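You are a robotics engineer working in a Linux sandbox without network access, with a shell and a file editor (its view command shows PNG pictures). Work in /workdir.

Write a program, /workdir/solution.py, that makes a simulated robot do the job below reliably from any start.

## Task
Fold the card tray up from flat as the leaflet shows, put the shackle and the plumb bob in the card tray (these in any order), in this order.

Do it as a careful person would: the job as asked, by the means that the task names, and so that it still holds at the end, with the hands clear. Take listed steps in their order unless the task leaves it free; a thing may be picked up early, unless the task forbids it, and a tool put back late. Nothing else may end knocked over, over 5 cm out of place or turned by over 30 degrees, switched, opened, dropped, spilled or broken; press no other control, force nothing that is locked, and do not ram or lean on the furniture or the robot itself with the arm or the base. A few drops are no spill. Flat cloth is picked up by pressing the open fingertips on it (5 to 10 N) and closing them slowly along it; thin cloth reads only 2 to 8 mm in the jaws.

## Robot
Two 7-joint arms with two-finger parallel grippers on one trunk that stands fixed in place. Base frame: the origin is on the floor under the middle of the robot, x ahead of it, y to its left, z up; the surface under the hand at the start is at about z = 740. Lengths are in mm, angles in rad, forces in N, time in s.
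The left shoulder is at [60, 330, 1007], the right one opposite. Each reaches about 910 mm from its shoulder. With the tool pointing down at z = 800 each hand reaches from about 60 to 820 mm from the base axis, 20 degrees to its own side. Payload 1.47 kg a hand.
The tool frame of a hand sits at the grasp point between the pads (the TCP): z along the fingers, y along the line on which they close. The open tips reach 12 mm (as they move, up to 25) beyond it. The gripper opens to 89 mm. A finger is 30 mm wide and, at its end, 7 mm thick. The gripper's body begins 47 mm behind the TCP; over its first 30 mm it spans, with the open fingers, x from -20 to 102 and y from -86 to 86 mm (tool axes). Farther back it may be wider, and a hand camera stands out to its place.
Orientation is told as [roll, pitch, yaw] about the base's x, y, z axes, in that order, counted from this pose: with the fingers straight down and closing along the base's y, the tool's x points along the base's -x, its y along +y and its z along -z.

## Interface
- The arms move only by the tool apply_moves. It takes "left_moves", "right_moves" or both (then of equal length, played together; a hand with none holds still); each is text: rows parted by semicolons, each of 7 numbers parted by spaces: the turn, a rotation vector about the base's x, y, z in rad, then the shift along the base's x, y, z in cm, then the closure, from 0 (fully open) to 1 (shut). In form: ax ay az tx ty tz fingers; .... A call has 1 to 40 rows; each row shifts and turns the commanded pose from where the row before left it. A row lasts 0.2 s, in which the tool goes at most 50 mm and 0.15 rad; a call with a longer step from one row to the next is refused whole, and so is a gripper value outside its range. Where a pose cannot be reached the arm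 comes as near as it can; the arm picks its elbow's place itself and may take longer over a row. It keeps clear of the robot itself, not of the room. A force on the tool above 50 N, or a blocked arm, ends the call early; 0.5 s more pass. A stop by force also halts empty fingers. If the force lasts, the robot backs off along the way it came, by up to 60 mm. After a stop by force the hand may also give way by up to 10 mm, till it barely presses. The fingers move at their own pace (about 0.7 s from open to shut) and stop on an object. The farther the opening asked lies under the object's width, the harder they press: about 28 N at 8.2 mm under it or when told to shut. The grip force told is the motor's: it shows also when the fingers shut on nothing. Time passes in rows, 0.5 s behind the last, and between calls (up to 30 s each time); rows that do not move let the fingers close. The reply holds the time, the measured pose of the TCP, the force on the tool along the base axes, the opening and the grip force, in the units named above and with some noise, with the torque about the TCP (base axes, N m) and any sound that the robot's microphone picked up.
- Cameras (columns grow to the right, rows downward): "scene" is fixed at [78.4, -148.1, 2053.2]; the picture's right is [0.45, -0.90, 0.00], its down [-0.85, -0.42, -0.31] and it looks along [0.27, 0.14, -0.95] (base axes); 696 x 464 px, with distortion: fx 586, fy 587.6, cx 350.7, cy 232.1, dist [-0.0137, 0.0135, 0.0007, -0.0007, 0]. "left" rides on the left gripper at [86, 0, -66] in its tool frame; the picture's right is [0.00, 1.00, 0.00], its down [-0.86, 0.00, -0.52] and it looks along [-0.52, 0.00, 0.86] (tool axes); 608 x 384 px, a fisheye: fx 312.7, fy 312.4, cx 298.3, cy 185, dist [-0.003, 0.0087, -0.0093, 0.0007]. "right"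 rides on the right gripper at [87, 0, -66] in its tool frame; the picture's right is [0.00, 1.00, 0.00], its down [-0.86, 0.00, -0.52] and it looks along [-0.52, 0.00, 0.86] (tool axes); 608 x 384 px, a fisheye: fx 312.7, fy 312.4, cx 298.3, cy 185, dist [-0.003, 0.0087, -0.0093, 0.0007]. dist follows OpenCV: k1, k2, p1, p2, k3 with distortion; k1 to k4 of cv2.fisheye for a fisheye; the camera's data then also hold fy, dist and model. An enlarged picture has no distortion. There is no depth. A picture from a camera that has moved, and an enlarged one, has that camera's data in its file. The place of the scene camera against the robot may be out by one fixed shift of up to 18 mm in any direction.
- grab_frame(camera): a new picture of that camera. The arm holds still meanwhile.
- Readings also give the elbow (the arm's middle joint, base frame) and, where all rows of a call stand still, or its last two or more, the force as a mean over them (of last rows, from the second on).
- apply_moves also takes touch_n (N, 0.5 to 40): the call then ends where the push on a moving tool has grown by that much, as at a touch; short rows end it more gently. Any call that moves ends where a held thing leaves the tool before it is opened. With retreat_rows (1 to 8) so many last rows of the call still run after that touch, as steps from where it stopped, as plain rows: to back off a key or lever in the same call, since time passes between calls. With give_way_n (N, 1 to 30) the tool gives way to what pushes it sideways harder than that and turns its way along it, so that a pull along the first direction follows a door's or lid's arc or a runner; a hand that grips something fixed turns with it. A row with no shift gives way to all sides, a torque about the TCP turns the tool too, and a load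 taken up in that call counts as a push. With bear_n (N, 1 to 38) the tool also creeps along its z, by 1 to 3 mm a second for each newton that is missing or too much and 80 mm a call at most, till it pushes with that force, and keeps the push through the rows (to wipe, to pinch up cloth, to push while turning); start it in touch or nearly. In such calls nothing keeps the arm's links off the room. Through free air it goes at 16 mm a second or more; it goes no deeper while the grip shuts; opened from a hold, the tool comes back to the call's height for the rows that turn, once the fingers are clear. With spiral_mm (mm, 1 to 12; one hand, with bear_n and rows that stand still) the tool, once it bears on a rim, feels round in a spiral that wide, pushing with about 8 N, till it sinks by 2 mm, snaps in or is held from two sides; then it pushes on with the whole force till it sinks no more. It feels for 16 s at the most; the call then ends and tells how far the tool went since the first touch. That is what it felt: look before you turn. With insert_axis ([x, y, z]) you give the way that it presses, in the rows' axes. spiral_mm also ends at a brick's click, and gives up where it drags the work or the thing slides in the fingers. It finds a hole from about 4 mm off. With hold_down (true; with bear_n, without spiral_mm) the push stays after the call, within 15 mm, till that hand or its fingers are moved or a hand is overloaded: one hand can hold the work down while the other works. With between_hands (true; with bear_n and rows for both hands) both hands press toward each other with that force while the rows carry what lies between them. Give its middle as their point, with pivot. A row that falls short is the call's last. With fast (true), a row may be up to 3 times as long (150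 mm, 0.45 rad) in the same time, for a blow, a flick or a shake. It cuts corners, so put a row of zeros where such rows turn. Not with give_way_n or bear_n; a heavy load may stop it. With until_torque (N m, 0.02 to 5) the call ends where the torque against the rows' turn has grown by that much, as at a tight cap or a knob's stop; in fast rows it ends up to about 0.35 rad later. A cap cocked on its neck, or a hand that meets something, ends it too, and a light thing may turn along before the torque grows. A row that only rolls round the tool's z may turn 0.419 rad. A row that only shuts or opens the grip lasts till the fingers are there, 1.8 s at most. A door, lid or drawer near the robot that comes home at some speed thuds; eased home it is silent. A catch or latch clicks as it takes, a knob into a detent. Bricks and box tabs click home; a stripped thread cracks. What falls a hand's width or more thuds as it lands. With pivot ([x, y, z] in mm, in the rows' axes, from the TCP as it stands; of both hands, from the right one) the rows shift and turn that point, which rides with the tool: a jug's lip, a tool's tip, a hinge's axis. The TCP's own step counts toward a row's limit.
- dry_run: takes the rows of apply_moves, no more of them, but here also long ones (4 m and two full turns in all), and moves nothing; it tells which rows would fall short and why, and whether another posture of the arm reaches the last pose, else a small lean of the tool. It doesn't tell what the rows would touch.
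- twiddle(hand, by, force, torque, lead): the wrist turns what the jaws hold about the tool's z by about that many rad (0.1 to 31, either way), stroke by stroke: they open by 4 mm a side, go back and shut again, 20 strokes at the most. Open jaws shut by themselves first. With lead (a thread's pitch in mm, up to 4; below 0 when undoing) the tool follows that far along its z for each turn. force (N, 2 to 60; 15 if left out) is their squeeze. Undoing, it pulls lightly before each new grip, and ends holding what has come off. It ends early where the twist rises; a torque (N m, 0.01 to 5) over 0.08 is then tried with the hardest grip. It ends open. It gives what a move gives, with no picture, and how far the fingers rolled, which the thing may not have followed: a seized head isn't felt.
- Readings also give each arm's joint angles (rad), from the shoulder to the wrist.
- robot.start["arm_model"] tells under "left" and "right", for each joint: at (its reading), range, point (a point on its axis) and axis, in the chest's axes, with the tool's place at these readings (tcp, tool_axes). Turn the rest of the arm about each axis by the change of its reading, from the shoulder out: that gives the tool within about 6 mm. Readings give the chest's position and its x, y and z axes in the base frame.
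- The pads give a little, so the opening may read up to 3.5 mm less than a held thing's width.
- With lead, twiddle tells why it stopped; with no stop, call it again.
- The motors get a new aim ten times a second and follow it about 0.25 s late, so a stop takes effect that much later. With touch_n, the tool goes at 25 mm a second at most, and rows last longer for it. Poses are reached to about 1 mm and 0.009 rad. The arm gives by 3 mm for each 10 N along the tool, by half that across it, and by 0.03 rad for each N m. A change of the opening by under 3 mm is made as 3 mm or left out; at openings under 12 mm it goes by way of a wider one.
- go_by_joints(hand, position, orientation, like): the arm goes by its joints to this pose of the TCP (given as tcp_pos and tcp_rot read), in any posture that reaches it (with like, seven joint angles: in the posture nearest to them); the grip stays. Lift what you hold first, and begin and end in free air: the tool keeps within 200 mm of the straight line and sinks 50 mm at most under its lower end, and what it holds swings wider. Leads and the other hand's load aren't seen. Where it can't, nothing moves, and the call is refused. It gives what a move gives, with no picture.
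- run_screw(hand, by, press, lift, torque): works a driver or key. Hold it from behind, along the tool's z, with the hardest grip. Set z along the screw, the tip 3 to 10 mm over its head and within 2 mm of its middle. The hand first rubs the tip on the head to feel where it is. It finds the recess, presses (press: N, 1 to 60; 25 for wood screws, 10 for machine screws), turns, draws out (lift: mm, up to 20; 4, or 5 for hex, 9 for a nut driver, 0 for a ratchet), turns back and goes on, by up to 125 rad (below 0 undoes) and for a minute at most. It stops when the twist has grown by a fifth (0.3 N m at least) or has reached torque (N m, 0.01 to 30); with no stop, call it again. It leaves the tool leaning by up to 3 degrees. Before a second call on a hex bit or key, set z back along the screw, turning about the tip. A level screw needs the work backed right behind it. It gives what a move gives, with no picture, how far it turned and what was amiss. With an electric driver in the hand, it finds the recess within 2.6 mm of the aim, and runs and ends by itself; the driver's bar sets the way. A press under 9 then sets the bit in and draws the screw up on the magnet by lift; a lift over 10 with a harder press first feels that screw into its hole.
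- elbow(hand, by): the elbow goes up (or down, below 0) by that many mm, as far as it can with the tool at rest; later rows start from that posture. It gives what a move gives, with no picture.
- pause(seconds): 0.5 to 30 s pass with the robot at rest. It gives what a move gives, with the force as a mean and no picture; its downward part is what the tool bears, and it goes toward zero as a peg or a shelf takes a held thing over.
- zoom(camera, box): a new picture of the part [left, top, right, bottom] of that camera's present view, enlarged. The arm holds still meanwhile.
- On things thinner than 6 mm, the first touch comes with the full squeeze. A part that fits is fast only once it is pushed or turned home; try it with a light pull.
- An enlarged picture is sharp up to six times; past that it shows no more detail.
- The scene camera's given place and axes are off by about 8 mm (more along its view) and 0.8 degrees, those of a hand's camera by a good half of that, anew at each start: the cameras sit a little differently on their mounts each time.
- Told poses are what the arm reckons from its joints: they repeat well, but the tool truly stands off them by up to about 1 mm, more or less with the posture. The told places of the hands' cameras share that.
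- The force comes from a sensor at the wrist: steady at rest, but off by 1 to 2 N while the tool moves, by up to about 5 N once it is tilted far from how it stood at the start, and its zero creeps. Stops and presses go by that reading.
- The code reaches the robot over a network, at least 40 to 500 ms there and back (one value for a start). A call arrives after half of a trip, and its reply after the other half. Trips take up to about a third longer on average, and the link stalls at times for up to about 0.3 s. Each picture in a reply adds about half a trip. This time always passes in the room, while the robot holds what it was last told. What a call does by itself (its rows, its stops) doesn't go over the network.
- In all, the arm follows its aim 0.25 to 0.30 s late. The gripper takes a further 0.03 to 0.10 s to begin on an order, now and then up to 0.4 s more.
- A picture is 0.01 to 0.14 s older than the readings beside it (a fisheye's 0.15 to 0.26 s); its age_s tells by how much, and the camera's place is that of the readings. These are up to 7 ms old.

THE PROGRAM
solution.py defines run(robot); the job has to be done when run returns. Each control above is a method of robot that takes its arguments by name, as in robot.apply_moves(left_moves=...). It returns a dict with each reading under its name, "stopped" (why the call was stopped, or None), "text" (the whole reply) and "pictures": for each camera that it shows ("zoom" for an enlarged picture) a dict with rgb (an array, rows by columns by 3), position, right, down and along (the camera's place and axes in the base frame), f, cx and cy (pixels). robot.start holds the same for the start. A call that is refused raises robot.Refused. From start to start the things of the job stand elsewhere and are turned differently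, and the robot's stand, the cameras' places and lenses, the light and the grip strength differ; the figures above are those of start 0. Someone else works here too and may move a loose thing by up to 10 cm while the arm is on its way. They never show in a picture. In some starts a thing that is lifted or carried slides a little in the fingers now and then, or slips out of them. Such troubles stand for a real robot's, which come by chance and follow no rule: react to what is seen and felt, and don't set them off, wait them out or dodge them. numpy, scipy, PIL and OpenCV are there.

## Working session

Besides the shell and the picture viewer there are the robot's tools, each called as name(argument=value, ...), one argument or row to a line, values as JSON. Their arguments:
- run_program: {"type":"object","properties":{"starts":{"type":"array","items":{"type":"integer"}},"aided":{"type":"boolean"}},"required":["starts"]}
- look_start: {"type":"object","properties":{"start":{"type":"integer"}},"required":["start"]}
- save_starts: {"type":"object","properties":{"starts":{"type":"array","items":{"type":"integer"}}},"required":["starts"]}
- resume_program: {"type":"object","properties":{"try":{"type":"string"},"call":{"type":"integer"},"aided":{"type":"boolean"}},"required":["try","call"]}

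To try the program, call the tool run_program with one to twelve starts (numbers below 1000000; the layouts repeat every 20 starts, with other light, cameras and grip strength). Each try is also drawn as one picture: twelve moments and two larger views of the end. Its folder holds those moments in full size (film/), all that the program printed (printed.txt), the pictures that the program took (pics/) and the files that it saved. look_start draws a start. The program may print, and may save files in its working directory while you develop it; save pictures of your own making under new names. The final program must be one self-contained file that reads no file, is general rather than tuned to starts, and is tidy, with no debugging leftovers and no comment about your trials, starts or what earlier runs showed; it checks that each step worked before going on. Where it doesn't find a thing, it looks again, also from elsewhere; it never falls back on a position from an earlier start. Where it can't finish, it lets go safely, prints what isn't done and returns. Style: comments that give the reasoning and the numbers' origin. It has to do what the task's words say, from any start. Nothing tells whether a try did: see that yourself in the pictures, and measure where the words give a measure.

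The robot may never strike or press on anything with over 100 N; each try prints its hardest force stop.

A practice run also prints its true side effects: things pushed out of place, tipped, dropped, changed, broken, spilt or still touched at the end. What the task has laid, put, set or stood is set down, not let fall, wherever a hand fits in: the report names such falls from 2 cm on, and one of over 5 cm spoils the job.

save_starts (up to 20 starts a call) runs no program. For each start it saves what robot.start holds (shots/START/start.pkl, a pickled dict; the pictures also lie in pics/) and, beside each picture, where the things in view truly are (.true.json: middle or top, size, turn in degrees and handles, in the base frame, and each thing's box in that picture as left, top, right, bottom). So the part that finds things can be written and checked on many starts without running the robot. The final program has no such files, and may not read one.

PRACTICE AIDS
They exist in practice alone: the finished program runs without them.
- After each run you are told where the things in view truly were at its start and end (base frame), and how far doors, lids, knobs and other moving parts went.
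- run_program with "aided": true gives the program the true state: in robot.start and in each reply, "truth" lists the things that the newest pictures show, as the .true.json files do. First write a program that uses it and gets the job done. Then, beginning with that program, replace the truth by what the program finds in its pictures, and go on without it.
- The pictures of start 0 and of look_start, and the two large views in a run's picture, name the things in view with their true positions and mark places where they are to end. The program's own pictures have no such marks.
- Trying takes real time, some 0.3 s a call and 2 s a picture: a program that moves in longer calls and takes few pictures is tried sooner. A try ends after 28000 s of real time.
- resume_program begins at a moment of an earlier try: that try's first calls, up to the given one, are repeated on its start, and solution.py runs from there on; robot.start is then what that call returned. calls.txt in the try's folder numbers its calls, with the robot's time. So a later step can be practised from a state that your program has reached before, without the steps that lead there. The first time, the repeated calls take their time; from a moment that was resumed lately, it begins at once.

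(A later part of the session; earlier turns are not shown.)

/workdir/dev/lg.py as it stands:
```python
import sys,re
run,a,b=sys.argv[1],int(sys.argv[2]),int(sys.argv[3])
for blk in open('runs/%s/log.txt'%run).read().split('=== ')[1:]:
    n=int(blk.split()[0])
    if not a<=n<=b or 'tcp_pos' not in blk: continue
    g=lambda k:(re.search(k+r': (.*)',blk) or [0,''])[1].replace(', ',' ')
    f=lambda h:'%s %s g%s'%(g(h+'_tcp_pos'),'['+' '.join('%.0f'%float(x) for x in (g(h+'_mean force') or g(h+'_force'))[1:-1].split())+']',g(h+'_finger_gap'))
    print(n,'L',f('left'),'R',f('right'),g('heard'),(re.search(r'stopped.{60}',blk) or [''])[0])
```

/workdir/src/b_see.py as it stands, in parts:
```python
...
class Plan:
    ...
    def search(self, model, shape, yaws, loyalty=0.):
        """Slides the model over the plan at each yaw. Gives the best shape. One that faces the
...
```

```bash
cd /workdir; for r in 066_start157 066_start158 066_start159; do echo == $r; for n in $(python3 dev/lg.py $r 0 999 | grep "force on the tool pa" | cut -d' ' -f1); do python3 dev/lg.py $r $((n-3)) $((n+1)) | cut -c1-130; echo; done; grep look runs/$r/notes.txt | tail -9 | cut -c1-70; done
```

```text
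== 066_start157
219 L [436.6 205.7 768.0] [-3 -0 24] g46.4 R [470.9 56.1 933.8] [0 1 0] g88.5  
220 L [436.5 205.7 768.0] [-4 -0 24] g46.4 R [442.9 -19.9 870.6] [0 0 -0] g0.0  
221 L [436.5 205.7 768.0] [-4 -0 25] g46.4 R [442.6 -9.7 799.5] [0 1 -0] g0.0  
222 L [437.8 206.6 769.1] [-0 1 3] g44.5 R [440.4 67.6 819.3] [0 -0 2] g0.0  stopped in row 20 (left hand): the force on the tool 
223 L [437.9 206.5 768.6] [-2 2 11] g44.8 R [440.7 66.0 818.4] [1 -1 1] g0.0  

214 look @438,157,2 W89,89 E87,88 F47,16,26 
235 look @439,165,2 W89,89 E87,88 F51,16,26 
275 look @440,165,1 W89,89 E87,88 F90,71,89 
292 look @430,151,4 W89,89 E-43,-43 F0,0,0 
317 look @430,151,4 W89,89 E86,88 F0,0,0 
352 look @430,151,4 W89,89 E86,88 F50,16,21 
394 look @431,150,4 W89,89 E86,88 F90,77,93 
418 look @431,151,4 W89,89 E86,88 F89,91,88 
442 look @431,151,4 W89,89 E86,88 F89,91,88 
== 066_start158
234 L [443.2 199.9 768.2] [-3 -0 23] g45.2 R [455.2 70.4 779.2] [1 -0 -1] g20.8  
235 L [443.3 200.0 768.2] [-4 -0 22] g45.2 R [455.2 70.4 779.3] [2 -1 -1] g20.8  
236 L [443.4 199.9 768.6] [-4 -0 23] g45.2 R [454.6 69.6 782.4] [2 1 -4] g18.5  
237 L [443.8 200.6 769.1] [-5 -0 27] g43.2 R [455.6 66.9 787.5] [1 2 -4] g13.5  stopped in row 5 (left hand): the force on the too
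238 L [444.1 200.5 769.0] [-0 0 3] g43.2 R [455.0 66.9 786.9] [0 -1 -0] g33.5  

216 look @447,151,5 W89,89 E86,89 F46,26,17 
252 look @449,152,5 W89,89 E86,89 F90,69,88 
285 look @450,152,5 W89,89 E86,89 F90,82,98 
301 look @438,150,4 W89,89 E-43,-43 F0,0,0 
326 look @439,150,4 W89,89 E85,89 F0,0,0 
359 look @439,150,4 W89,89 E85,89 F46,23,19 
404 look @440,150,4 W89,89 E85,89 F90,69,88 
428 look @440,150,4 W89,89 E85,89 F89,91,88 
452 look @440,150,4 W89,89 E85,89 F89,91,88 
== 066_start159
221 L [427.5 203.0 768.1] [-3 0 23] g46.0 R [461.5 53.4 934.7] [-0 0 0] g88.8  
222 L [427.3 203.0 768.1] [-3 1 22] g46.0 R [432.0 -23.2 869.5] [-0 0 0] g0.0  
223 L [427.2 203.0 768.1] [-3 0 23] g46.0 R [431.2 -13.0 799.7] [-0 0 0] g0.0  
224 L [427.8 203.6 769.0] [0 2 4] g43.6 R [431.0 63.6 819.0] [0 0 0] g0.0  stopped in row 20 (left hand): the force on the tool pa
225 L [428.1 203.5 768.5] [-2 -0 11] g44.4 R [431.4 62.1 818.2] [0 -0 1] g0.0  

243 L [428.3 216.1 768.2] [-3 -1 23] g46.0 R [460.4 53.8 934.6] [-0 0 0] g88.8  
244 L [428.1 216.0 768.1] [-3 0 23] g46.0 R [432.5 -10.6 869.8] [-0 0 -0] g0.0  
245 L [428.1 216.0 768.1] [-3 0 23] g46.0 R [433.3 0.5 800.1] [-0 0 0] g0.0  
246 L [428.9 216.9 769.1] [1 1 4] g43.6 R [431.4 76.6 818.2] [-0 1 1] g0.0  stopped in row 20 (left hand): the force on the tool p
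247 L [429.2 216.6 768.5] [-3 1 13] g44.8 R [432.5 74.4 818.0] [0 -1 1] g0.0  

238 look @429,166,1 W89,89 E86,87 F46,15,31 
258 look @430,184,1 W89,89 E86,87 F50,10,32 
299 look @432,182,1 W89,89 E86,87 F89,73,85 
316 look @420,150,4 W89,89 E-43,-43 F0,0,0 
341 look @421,149,4 W89,89 E85,87 F0,0,0 
373 look @424,149,4 W89,89 E85,87 F45,14,31 
412 look @425,148,4 W89,89 E85,87 F90,74,88 
436 look @425,148,4 W89,89 E85,87 F89,91,88 
460 look @425,148,4 W89,89 E85,87 F89,91,88 
```

```bash
cd /workdir; cat > dev/pf.py <<'E'
import sys,re,numpy as np
for run in sys.argv[1:]:
    B=[]
    for blk in open('runs/%s/log.txt'%run).read().split('=== ')[1:]:
        if 'tcp_pos' not in blk: continue
        g=lambda k:eval((re.search(k+r': (.*)',blk) or [0,'None'])[1])
        B.append((int(blk.split()[0]),g('left_tcp_pos'),g('right_tcp_pos'),g('left_mean force') or g('left_force'),g('right_mean force') or g('right_force'),g('right_finger_gap'),g('left_finger_gap'),'passed its' in blk,g('left_ft_torque')))
    I=lambda v:' '.join('%3.0f'%x for x in v)
    for a,b in zip(B,B[1:]):
        if 797<a[2][2]<802 and a[5]<1 and a[1][2]<772 and 808<b[2][2]<825 and b[2][1]-a[2][1]>60:
            print(run[-3:],b[0],'L0',I(a[3]),'g%.1f'%a[6],'L',I(b[3]),'g%.1f'%b[6],'dL',np.round(np.subtract(b[1],a[1]),1),'R',I(b[4]),'dy %.1f z %.1f'%(b[2][1]-a[2][1],b[2][2]),'STOP'*b[7])
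E
python3 dev/pf.py $(ls runs | grep -E "^(05[56]|066)")
```

```text
140 244 L0  -2  -0  23 g45.2 L  -2   0  22 g45.2 dL [0.1 0.4 0. ] R  -3  -8  12 dy 78.9 z 815.8 
140 364 L0  -4   1  25 g45.6 L  -3   1  24 g45.6 dL [-0.1  0.   0. ] R  -3  -6  11 dy 81.3 z 816.1 
141 222 L0  -3  -0  22 g45.6 L  -2   0  21 g45.6 dL [0.2 0.5 0. ] R  -3 -11  13 dy 78.3 z 817.0 
141 337 L0  -3  -0  23 g45.6 L  -2   1  22 g46.1 dL [ 0.   0.5 -0.2] R  -5 -12  15 dy 77.6 z 817.0 
142 230 L0  -4  -0  24 g45.6 L  -2   1  23 g45.6 dL [-0.1  0.3  0. ] R  -3  -8  13 dy 79.8 z 815.6 
142 346 L0  -3  -1  23 g45.6 L  -1   1   0 g43.5 dL [0.5 0.1 1.2] R   1   0   4 dy 77.0 z 821.2 STOP
142 369 L0  -2  -0  24 g46.5 L  -2   0  24 g46.5 dL [ 0.   0.1 -0.1] R  -3  -7  13 dy 79.7 z 815.8 
144 235 L0  -4  -0  23 g46.0 L  -3   1  22 g46.0 dL [0.  0.4 0. ] R  -4 -11  14 dy 79.1 z 815.4 
144 353 L0  -4  -1  25 g46.0 L  -3   0  25 g46.0 dL [0.  0.2 0. ] R  -4  -8  13 dy 80.3 z 815.7 
146 219 L0  -4   1  24 g46.3 L  -3   1  24 g46.3 dL [-0.1  0.   0. ] R  -4  -7  12 dy 80.3 z 815.6 
146 342 L0  -4   0  25 g46.3 L  -3   1  24 g46.3 dL [0.  0.1 0. ] R  -4  -8  10 dy 79.8 z 815.5 
147 224 L0  -3  -0  24 g46.0 L  -3   0  23 g46.0 dL [0.  0.2 0. ] R  -3  -7  11 dy 80.5 z 815.9 
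147 338 L0  -3  -1  23 g45.6 L  -3  -0  22 g45.6 dL [0.  0.2 0. ] R  -2  -7  11 dy 80.7 z 816.0 
148 228 L0  -4   1  24 g46.4 L  -3   1  24 g46.4 dL [0.2 0.4 0. ] R  -3 -10  12 dy 79.2 z 816.0 
148 344 L0  -3   0  24 g46.0 L  -2   0  23 g46.0 dL [-0.1  0.1  0. ] R  -4  -8  12 dy 80.0 z 816.1 
149 228 L0  -2  -0  23 g45.2 L  -2   0  23 g45.2 dL [-0.1  0.1  0. ] R  -3  -6  11 dy 81.1 z 816.2 
149 344 L0  -2  -0  25 g46.0 L  -1   2   6 g42.8 dL [1.3 0.9 1.4] R  -0  -1   2 dy 75.7 z 818.8 STOP
149 367 L0  -3  -0  23 g45.2 L  -3   0  22 g45.2 dL [0.1 0.2 0. ] R  -4  -8  11 dy 80.2 z 816.2 
150 226 L0  -3   1  25 g46.1 L  -2   1  24 g46.1 dL [0.  0.3 0. ] R  -4 -11  13 dy 78.5 z 815.6 
150 344 L0  -3   0  22 g46.1 L  -3   1  22 g46.1 dL [0.2 0.4 0. ] R  -2  -8  11 dy 79.3 z 815.8 
153 222 L0  -3  -0  22 g42.8 L  -2   1  21 g42.8 dL [0.2 0.5 0. ] R  -3  -9  12 dy 79.1 z 816.0 
153 338 L0  -3   0  24 g44.9 L  -3   2  23 g44.9 dL [-0.1  0.1  0. ] R  -3  -9  14 dy 78.9 z 815.8 
154 237 L0  -3  -0  23 g45.6 L  -2   0  23 g45.6 dL [-0.1  0.1  0. ] R  -4  -7  11 dy 79.7 z 815.4 
154 354 L0  -3  -1  24 g45.9 L  -2   0  23 g45.9 dL [-0.2  0.2  0.1] R  -4  -8  11 dy 80.0 z 814.9 
155 223 L0  -3   0  24 g46.8 L  -3   1  23 g46.8 dL [0.  0.2 0. ] R  -4  -9  12 dy 79.0 z 815.9 
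155 344 L0  -3  -1  23 g46.8 L  -3   1  22 g46.8 dL [0.1 0.5 0. ] R  -2  -9  12 dy 80.0 z 816.2 
157 222 L0  -4  -0  25 g46.4 L  -0   1   3 g44.5 dL [1.3 0.9 1.1] R   0  -0   2 dy 77.3 z 819.3 STOP
157 244 L0  -2  -1  23 g46.4 L  -2  -0  23 g46.0 dL [0.  0.2 0. ] R  -4  -6  11 dy 80.7 z 815.5 
157 361 L0  -3  -1  25 g46.4 L  -2   0  25 g46.4 dL [ 0.   0.2 -0.1] R  -3  -8  11 dy 80.3 z 815.5 
158 224 L0  -2   0  22 g45.2 L  -2   1  22 g45.2 dL [0.1 0.3 0. ] R  -3  -8  11 dy 78.9 z 815.7 
158 367 L0  -3   0  24 g46.0 L  -3   1  24 g46.0 dL [0.  0.1 0. ] R  -3  -7  11 dy 80.5 z 815.6 
159 224 L0  -3   0  23 g46.0 L   0   2   4 g43.6 dL [0.6 0.6 0.9] R   0   0   0 dy 76.6 z 819.0 STOP
159 246 L0  -3   0  23 g46.0 L   1   1   4 g43.6 dL [0.8 0.9 1. ] R  -0   1   1 dy 76.1 z 818.2 STOP
159 267 L0  -3   0  26 g45.6 L  -3   1  24 g45.6 dL [0.1 0.4 0. ] R  -4  -7  12 dy 80.2 z 816.1 
159 382 L0  -2   0  24 g46.0 L  -2   1  23 g45.6 dL [0.1 0.5 0. ] R  -3  -8  12 dy 80.1 z 816.0 
163 242 L0  -3   0  24 g46.1 L  -3   1  23 g46.1 dL [0. 0. 0.] R  -3  -8  12 dy 79.4 z 815.5 
163 360 L0  -2   1  22 g46.3 L  -2   1  22 g46.3 dL [-0.1  0.   0. ] R  -3  -7  11 dy 80.3 z 815.9 
165 246 L0  -3  -0  24 g46.7 L  -3   0  23 g46.7 dL [ 0.1  0.3 -0.1] R  -3  -9  12 dy 79.5 z 815.7 
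165 360 L0  -4   0  24 g46.7 L  -3   1  24 g46.7 dL [0.  0.2 0. ] R  -4  -8  11 dy 79.4 z 815.9 
171 233 L0  -2   2  22 g45.2 L  -2   3  21 g45.2 dL [0. 0. 0.] R  -4  -9  14 dy 80.2 z 815.5 
171 351 L0  -1  -1  22 g45.9 L  -0   1  22 g45.9 dL [0.  0.2 0. ] R  -3  -9  14 dy 80.2 z 815.2 
```

```bash
cd /workdir && ls && ls src dev | head -100 && cat mk mkd && wc -l src/*.py && ls runs | tail -8
```

```text
__pycache__
dev
mk
mkd
mont
pics
runs
shots
solution.py
src
start0
v
dev:
aid.py
cam.py
e1.py
e2.py
e3.py
e4.py
e5.py
e6.py
e7.py
e8.py
e9.py
ed.py
edges.py
jl.py
kin.py
lg.py
lib0.py
lib1.py
lib2.py
mkstate.py
mv.py
noload.py
onlyslide.py
p1.py
p2.py
pf.py
q.py
r.py
r1.py
r2.py
r3.py
r4.py
sheet.py
sim.py
spy.py
src_056
state.py
t1.py
t2.py
t3.py
t4.py
t5.py
t6.py
t7.py
t8.py
t9.py
truth.py
v0.py
v1.py
v2.py
v3.py
v4.py
v5.py
v6.py
v7.py
v8.py
x.py

src:
a_core.py
b_see.py
c_plan.py
d_fold.py
e_load.py
f_job.py
#!/bin/bash
cd /workdir; cat "$@" > solution.py; python3 -m py_compile solution.py
#!/bin/bash
cd /workdir; ./mk src/a_core.py src/b_see.py src/c_plan.py src/d_fold.py src/e_load.py src/f_job.py dev/spy.py dev/edges.py "$@"
  288 src/a_core.py
  373 src/b_see.py
  109 src/c_plan.py
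  283 src/d_fold.py
  107 src/e_load.py
  266 src/f_job.py
 1426 total
064_start148
065_start148
066_start157
066_start158
066_start159
066_start163
066_start165
066_start171
```

```bash
cd /workdir && cat src/a_core.py src/c_plan.py
```

```text
"""Fold the card tray up from flat, then put the shackle and the plumb bob into it.

Lengths are in mm, angles in degrees. A hand's pose is the vector
[x, y, z, yaw, lean_x, lean_y, gap]: the TCP, the turn about the fingers' axis, how far the
gripper's body leans toward +x and +y, and the opening.
"""
import collections
import contextlib
import functools
import itertools
import re

import cv2
import numpy as np
from scipy.spatial.transform import Rotation

HANDS = ('left', 'right')
TABLE_Z = 740.                    # from the robot's description, like the next three
CAMERA = np.array([87., 0., -66.])    # the hand's camera in the tool's frame
OPEN = 88.8                       # the widest opening
TIP = 7.0                         # thickness of a fingertip
PIN_FORCE = 25.                   # its friction holds the 10 N that the card is creased with
FINGERS_DOWN = np.diag([-1., 1., -1.])
LEFT_SHOULDER, RIGHT_SHOULDER = np.array([60., 330.]), np.array([60., -330.])
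REACH = 725.                      # from a shoulder to a wrist over the table, seen from above
ELBOW_Y = 315.                    # a wall may stand right beside a shoulder, so the elbows stay inside

# The hands' usual yaws; each wrist can turn about 150 degrees to either side of them.
LEFT_YAW = 270.                   # left hand, closing across the tray, camera out to the left
WALL_YAW = -90.                   # right hand, closing across the tray
END_YAW = -180.                   # right hand, closing along the tray, camera on the far side

# The blank, measured in top views of it. Tray frame: x across (away from the robot), y along
# (to the left), z up from the table. The hinges lie in the middle of the card's thickness.
CARD = 3.1
WALL_HINGE, WALL = 56.5, 48.0     # long walls
EAR_HINGE = 85.0
END_HINGE, OUTER, RIDGE, INNER = 89.0, 47.2, 7.0, 47.3    # the three panels of an end flap
BLANK_END = END_HINGE + OUTER + RIDGE + INNER
HIGH = 150.                       # TCP height that clears a standing end flap (105 mm)
LOW = 100.                        # and one that clears the walls (52 mm)
BOARD_HALF, BOARD_THICK = np.array([60., 110.]), 9.0


class Failed(Exception):
    """A step did not come out as planned."""


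class OutOfReach(Failed):
    """An arm came only as near to a pose as it could."""


def cos(angle):
    return np.cos(np.radians(angle))


def sin(angle):
    return np.sin(np.radians(angle))


def wrap(angle, period=360.):
    return (angle + period / 2) % period - period / 2


def spin(points, angle):
    """Points (..., 2) turned about the origin; the angle broadcasts over the leading axes."""
    points = np.asarray(points, float)
    x, y = points[..., 0], points[..., 1]
    return np.stack([x * cos(angle) - y * sin(angle), x * sin(angle) + y * cos(angle)], -1)


def tool_axes(yaw, lean_x=0., lean_y=0.):
    lean = Rotation.from_rotvec(np.radians([-lean_y, lean_x, 0.]))
    return (lean * Rotation.from_rotvec([0., 0., np.radians(yaw)])).as_matrix() @ FINGERS_DOWN


def finger_reach(gap):
    """How far the tips stand beyond the TCP: they swing on links of 55 mm."""
    return np.sqrt(55. ** 2 - (gap / 2 - 9.) ** 2) - 29.5


def changed(pose, up=0., gap=None):
    """The same pose, higher or with another opening."""
    return np.r_[pose[:2], pose[2] + up, pose[3:6], pose[6] if gap is None else gap]


class Frame:
    """A frame that lies on the table."""

    def __init__(self, x, y, yaw, z):
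        self.xy, self.yaw, self.z = np.array([x, y], float), float(yaw), float(z)

    def to_base(self, points):
        points = np.asarray(points, float)
        return np.concatenate([self.xy + spin(points, self.yaw), self.z + points[..., 2:]], -1)

    def pose(self, point, yaw, lean=(0, 0), gap=0., side=None, back=0.):
        """The pose that has the middle between the fingertips at the point. With side, the point
        is the pad's lower edge of the finger that lies that way, or `back` mm behind that pad."""
        lean = spin(lean, self.yaw)
        axes = tool_axes(yaw + self.yaw, *lean)
        offset = 0.
        if side is not None:
            offset = np.sign(axes[:2, 1] @ spin(side, self.yaw)) * (gap / 2 + back)
        tcp = self.to_base(point) - axes @ [0., offset, finger_reach(gap)]
        return np.r_[tcp, yaw + self.yaw, lean, gap]


class Linkage:
    """An arm's joints, as robot.start describes them."""

    def __init__(self, start, hand):
        model, chest = start['arm_model'][hand], np.array(start['chest axes'])
        self.readings = np.array(model['at'])
        self.points = np.array(model['point'] + [model['tcp']]) @ chest + start['chest position']
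        self.directions = np.array(model['axis'] + model['tool_axes']) @ chest

    def place(self, joints):
        """The points on the seven axes and the TCP; the directions of these axes and the tool's."""
        points, directions = self.points.copy(), self.directions.copy()
        for i, change in enumerate(joints - self.readings):
            turn = Rotation.from_rotvec(directions[i] * change)
            points[i:] = points[i] + turn.apply(points[i:] - points[i])
            directions[i:] = turn.apply(directions[i:])
        return points, directions

    def posture(self, pose, joints):
        """Joint angles near the given ones that reach the pose with the elbow inside the shoulders."""
        for _ in range(60):
            points, directions = self.place(joints)
            axes, elbow = directions[:7], points[3]
            turn = Rotation.from_matrix(tool_axes(*pose[3:6]) @ directions[7:]).as_rotvec()
            inward = np.clip(elbow[1], -ELBOW_Y, ELBOW_Y) - elbow[1]
            error = np.r_[(pose[:3] - points[7]) / 300, turn, inward / 300]
            rates = np.c_[np.cross(axes, points[7] - points[:7]) / 300, axes,
                          np.cross(axes, elbow - points[:7])[:, 1] * (np.arange(7) < 3) * (inward != 0) / 300]
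            change = np.linalg.solve(rates @ rates.T + 1e-3 * np.eye(7), rates @ error)
            joints = joints + change * min(1, 0.2 / max(np.abs(change).max(), 1e-9))
        return joints


class Arms:
    """Moves the hands through poses and keeps track of where they are told to be."""

    def __init__(self, robot):
        self.robot = robot
        self.reading = robot.start
        self.linkages = {hand: Linkage(robot.start, hand) for hand in HANDS}
        self.aim = {hand: np.r_[np.zeros(6), OPEN] for hand in HANDS}
        self.clicks = 0
        self.carrying = False
        self.leaning = None       # the hand that pins the card
        self.pin_force = 0.
        self.take_measured(HANDS)

    def gap(self, hand):
        return self.reading[hand + '_finger_gap']

    def force(self, hand):
        return np.array(self.reading.get(hand + '_mean force', self.reading[hand + '_force']))

    def take_measured(self, hands):
        for hand in hands:
            axes = Rotation.from_euler('xyz', self.reading[hand + '_tcp_rot']).as_matrix()
            up = axes[:, 2]
            lean = up[:2] * np.degrees(np.arctan2(np.hypot(*up[:2]), up[2])) / max(np.hypot(*up[:2]), 1e-9)
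            twist = (tool_axes(0., *lean) @ FINGERS_DOWN).T @ axes
            yaw, before = np.degrees(np.arctan2(twist[1, 0], twist[0, 0])), self.aim[hand]
            self.aim[hand] = np.r_[self.reading[hand + '_tcp_pos'], before[3] + wrap(yaw - before[3]), lean, before[6]]

    def fly(self, hand, pose):
        """Goes by the joints to a pose high over the table. Rows let the elbow drift outward on long
        ways, and an arm may begin with its wrist wound to the other end; this sets the elbow up and
        inward, and the wrist where its range fits the job."""
        now = self.aim[hand]
        if now[2] < TABLE_Z + HIGH - 5 or now[6] != pose[6]:
            with contextlib.suppress(OutOfReach):
                self.move(**{hand: changed(now, max(0, TABLE_Z + HIGH - now[2]), pose[6])}, rest=1)
        shoulder, sign = (LEFT_SHOULDER, -1) if hand == 'left' else (RIGHT_SHOULDER, 1)
        bearing = np.arctan2(*(pose[:2] - shoulder)[::-1])
        plain = np.array([sign * bearing, 0., 0., 2., 0., 1.2, sign * (bearing - np.radians(pose[3])) - np.pi])
        orientation = Rotation.from_matrix(tool_axes(*pose[3:6]) @ FINGERS_DOWN).as_euler('xyz')
        try:
            stopped = self.robot.go_by_joints(hand=hand, position=pose[:3].tolist(), orientation=orientation.tolist(),
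                                              like=self.linkages[hand].posture(pose, plain).tolist())['stopped']
        except self.robot.Refused:
            return self.travel(**{hand: pose})
        self.reading = self.robot.pause(seconds=0.5)      # a picture is up to 0.26 s older than its readings
        self.aim[hand] = pose
        self.take_measured([hand])
        if stopped:
            raise Failed(stopped)

    def _rows(self, paths, step, rest):
        """Cuts the paths into rows. Gives each hand's poses and the leg that each row is part of."""
        now = {hand: self.aim[hand] for hand in paths}
        poses, legs = {hand: [] for hand in paths}, []
        for leg in range(max(len(path) for path in paths.values())):
            goal = {hand: path[min(leg, len(path) - 1)] for hand, path in paths.items()}
            # A row may turn 0.15 rad; 7.5 degrees stay below that.
            count = max(max(np.linalg.norm(goal[h][:3] - now[h][:3]) / step,
                            np.linalg.norm(goal[h][3:6] - now[h][3:6]) / 7.5) for h in paths)
            count = max(1, int(np.ceil(count)))
            for hand in paths:
                poses[hand] += [changed(now[hand] + (goal[hand] - now[hand]) * (i + 1) / count, gap=goal[hand][6])
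                                for i in range(count)]
            legs += [leg] * count
            now = goal
        return {hand: poses[hand] + [now[hand]] * rest for hand in paths}, legs + legs[-1:] * rest

    def _text(self, hand, poses):
        rows = []
        for a, b in zip([self.aim[hand]] + poses, poses):
            turn = Rotation.from_matrix(tool_axes(*b[3:6]) @ tool_axes(*a[3:6]).T).as_rotvec()
            row = np.r_[turn, (b[:3] - a[:3]) / 10, np.clip(1 - b[6] / OPEN, 0, 1)]
            rows.append(' '.join('%.5f' % value for value in row))
        return ';'.join(rows)

    def move(self, left=None, right=None, step=40., rest=0, **options):
        """Takes the hands through their poses together, by `step` mm a row at most, and then
        keeps still for `rest` rows. Gives True where touch_n ended the move."""
        paths = {hand: np.atleast_2d(path) for hand, path in zip(HANDS, (left, right)) if path is not None}
        if self.leaning in paths:
            self.leaning = None
        poses, legs = self._rows(paths, step, rest)
        for first in range(0, len(legs), 40):
            part = {hand: poses[hand][first:first + 40] for hand in paths}
            reply = self.robot.apply_moves(**{h + '_moves': self._text(h, part[h]) for h in paths}, **options)
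            self.reading = reply
            self.clicks += sum(line.count('click') for line in reply['text'].split('\n') if 'heard' in line)
            for hand in paths:
                self.aim[hand] = part[hand][-1]
            stopped, short = reply['stopped'], re.search(r'.*out of reach.*', reply['text'])
            if stopped or short or 'bear_n' in options:
                self.take_measured(HANDS if stopped else paths)
            if short:
                raise OutOfReach(short.group(0))
            if not stopped:
                continue
            touched = 'as much as was asked' in stopped
            # Card that slides off an open finger counts as a lost load, which is no harm.
            if not touched and ('held thing' not in stopped or self.carrying):
                self.carrying &= 'held thing' not in stopped
                raise Failed(stopped)
            if self.leaning:      # a stop sets both hands' aims to where they are
                self.lean_on(self.leaning, self.pin_force)
            if touched:
                return True
            leg = legs[min(first + int(re.search(r'row (\d+)', stopped).group(1)), len(legs)) - 1]
            return self.move(**{hand: path[min(leg, len(path) - 1):] for hand, path in paths.items()},
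                             step=step, rest=rest, **options)
        return False

    def travel(self, left=None, right=None):
        """A move that ends in free air, where the measured pose is the one to go on from."""
        self.move(left, right, rest=2)
        self.take_measured([hand for hand, path in zip(HANDS, (left, right)) if path is not None])

    def press(self, hands, force, rest=2):
        """The hands sink straight down till each bears with that force."""
        self.move(**{hand: self.aim[hand] for hand in hands}, rest=rest, bear_n=force, insert_axis=[0, 0, -1])

    def lean_on(self, hand, force):
        """A hand that touches the card bears down on it and stays so. Its aim is left under the
        surface and the arm's own give (0.3 mm for each N) makes the force, which is steadier than
        a controlled push. The arm also bends sideways; that push is taken off the card."""
        self.leaning = None
        for _ in range(5):
            lack = np.array([0, 0, force]) - self.force(hand)
            if np.abs(lack).max() < 3.5:
                break
            self.move(**{hand: self.aim[hand] - np.r_[lack * (0.4, 0.4, 0.33), 0, 0, 0, 0]}, step=3, rest=3)
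        self.leaning, self.pin_force = hand, force

    def rise(self, hands, z):
        """Straight up, gently at first, till the TCPs are at height z or as high as they reach."""
        if self.leaning in hands:     # first the arm unbends, or the finger would drag the card
            hand = self.leaning
            self.move(**{hand: np.r_[self.reading[hand + '_tcp_pos'], self.aim[hand][3:]]}, step=4)
        with contextlib.suppress(OutOfReach):
            self.travel(**{hand: [changed(self.aim[hand], up) for up in (8, 16, max(16, z - self.aim[hand][2]))]
                           for hand in hands})

    def feel_table(self, hand, pose, depth=12.):
        """Lowers a hand from its pose till it touches; gives how far it sank."""
        if not self.move(**{hand: changed(pose, -depth)}, step=3, touch_n=3):
            raise Failed('the finger did not meet the table')
        return pose[2] - self.aim[hand][2]


# ---------------------------------------------------------------------------------------------
# Where on the table to work

def along_outline(corners, spacing):
    corners = np.asarray(corners, float)
    return np.vstack([np.linspace(a, b, int(np.linalg.norm(b - a) / spacing) + 1, endpoint=False)
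                      for a, b in zip(corners, np.roll(corners, -1, 0))])


QUARTER = np.array([(104.5, 85), (101, 113), (87, 138), (58, 138), (51, 193)])
HALF = np.vstack([QUARTER, QUARTER[::-1] * [-1, 1]])
OUTLINE = along_outline(np.vstack([HALF, -HALF]), 22)
NOTCH = np.array([54., 138.])     # the inside corner between an ear's end and the flap's side
SHUT_HALF = np.array([8., 15.])   # shut fingers are 16 by 30 mm at the card's height


class Table:
    """What limits the room on the table. Places are arrays (..., 3) of x, y and yaw."""

    def __init__(self, edge, leaflet, board):
        self.edge = edge          # x of the near edge
        self.leaflet = leaflet    # a frame on the leaflet's foot whose x points into it
        self.board = board

    @staticmethod
    def spots(places, points):
        return places[..., None, :2] + spin(points, places[..., None, 2])

    def off_leaflet(self, places, points):
        return -spin(self.spots(places, points) - self.leaflet.xy, -self.leaflet.yaw)[..., 0].max(-1)

    def off_board(self, places, points):
        out = np.abs(spin(self.spots(places, points) - self.board.xy, -self.board.yaw)) - BOARD_HALF
        return (np.linalg.norm(np.maximum(out, 0), axis=-1) + np.minimum(out.max(-1), 0)).min(-1)

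    def off_edge(self, places, points):
        return self.spots(places, points)[..., 0].min(-1) - self.edge

    def off_shoulder(self, places, points, shoulder=LEFT_SHOULDER):
        return np.linalg.norm(self.spots(places, points) - shoulder, axis=-1).min(-1)

    def room_for_walls(self, places):
        """The least room to spare while the long walls are folded."""
        return np.min([
            self.off_board(places, OUTLINE) - 12,
            self.off_leaflet(places, OUTLINE) - 20,
            self.off_leaflet(places, [(172, -20), (172, 50)]),    # knuckle of the hand at the far wall
            self.off_edge(places, [(-80, 0)]) - 8,                # the near wall is pressed on here
            self.off_shoulder(places, [(-187, 0), (-235, -65)]) - 190,    # right wrist past the left arm
            REACH - self.off_shoulder(places, [(205, 85)]),       # left wrist, leaning out at the far wall
            REACH - self.off_shoulder(places, [(0, 0)], RIGHT_SHOULDER),
        ], 0)

    def room_for_ends(self, places):
        """The least room to spare while the right end is folded and the tray is turned round."""
        sweep = spin((0, 200), np.arange(0, 200, 8.))
        return np.min([
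            self.off_board(places, sweep) - 12,
            self.off_board(places, [(-20, -225), (0, -225), (20, -225)]) - 10,    # finger past the flap
            self.off_leaflet(places, [(176, -150), (135, 0)]),    # hand camera at the far ear
            self.off_edge(places, [(-WALL_HINGE, -EAR_HINGE), (-WALL_HINGE, EAR_HINGE)]) - 5,
            REACH - END_HINGE - self.off_shoulder(places, [(0, 0)], RIGHT_SHOULDER),
            self.off_shoulder(places, [(-116, -114)], RIGHT_SHOULDER) - 395,      # right elbow at the near ear
        ], 0)

    def best_place(self, needed, wanted=None):
        """The place with 10 mm to spare for what is needed (and for what is wanted, if that can be
        had too) that lies nearest to where both arms move most freely."""
        places = np.stack(np.meshgrid(np.arange(300., 600, 5), np.arange(0., 300, 5), np.arange(-16., 17, 4)), -1)
        places = places.reshape(-1, 3)
        cost = (((places - (440, 150, 4)) / (30, 40, 5)) ** 2).sum(1) + np.minimum(needed(places) - 10, 0) ** 2
        if wanted:
            cost += np.minimum(np.minimum(wanted(places) - 10, 0) ** 2 / 4, 20)
        return places[cost.argmin()]

    def lack_for_fingers(self, places, side):
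        """The summed squares of the room that is missing for two fingers in the blank's notches."""
        left = (NOTCH + SHUT_HALF) * (side, 1)
        to_left, to_right = self.off_shoulder(places, [left]), self.off_shoulder(places, [-left], RIGHT_SHOULDER)
        ahead, aside = np.moveaxis(self.spots(places, [left])[..., 0, :] - LEFT_SHOULDER, -1, 0)
        room = [self.off_board(places, [left, -left]) - 30,
                (self.off_leaflet(places, [left, -left]) - 45) * 2,
                (self.off_edge(places, [left, -left]) - 5) * 3,       # past the edge the card sags under a finger
                (to_left - 265) * 2, (to_right - 330) / 2, (REACH - 35 - np.maximum(to_left, to_right)) * 3,
                (places[..., 2] + 80 - np.degrees(np.arctan2(aside, ahead))) * 10,    # the left wrist's range
                (125 - np.abs(places[..., 2] - 24 * side)) * 10]      # the arms would cross
        return (np.minimum(room, 0) ** 2).sum(0)

    def way_to(self, start, goal):
        """Plans three legs from start to goal (either way round: the blank's ends are alike) that
        keep off the board, the leaflet and the table's edge. Gives the side of the notch that the
        left hand takes, and the places."""
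        random = np.random.default_rng(0)
        choices = []
        for turn in wrap(goal[2] - start[2] + np.array([0., 180.])):
            ways = np.repeat(np.linspace(np.r_[start[:2], goal[2] - turn], goal, 4)[None], 2000, 0)
            ways[1:, 1:3, :2] += random.normal(size=(1999, 2, 2)) * random.uniform(0, 70, (1999, 1, 1))
            ways[1:, 1:3, 2] = goal[2] - turn + turn * np.sort(random.uniform(-0.4, 1.4, (1999, 2))).clip(0, 1)
            legs = np.linspace(ways[:, :-1], ways[:, 1:], 5, axis=2)
            room = [self.off_board(legs, OUTLINE) - 20, self.off_leaflet(legs, OUTLINE) - 20,
                    self.off_edge(legs, [(0, 0)]) - 55]
            length = np.linalg.norm(np.diff(ways, axis=1), axis=-1).sum(1)
            common = (np.minimum(room, 0) ** 2).sum((0, 2, 3)) / 3 + length
            for side in (1, -1):
                cost = common + self.lack_for_fingers(legs, side).max(-1).sum(-1)
                choices.append((cost.min(), side, ways[cost.argmin()]))
        return min(choices, key=lambda choice: choice[0])[1:]
```

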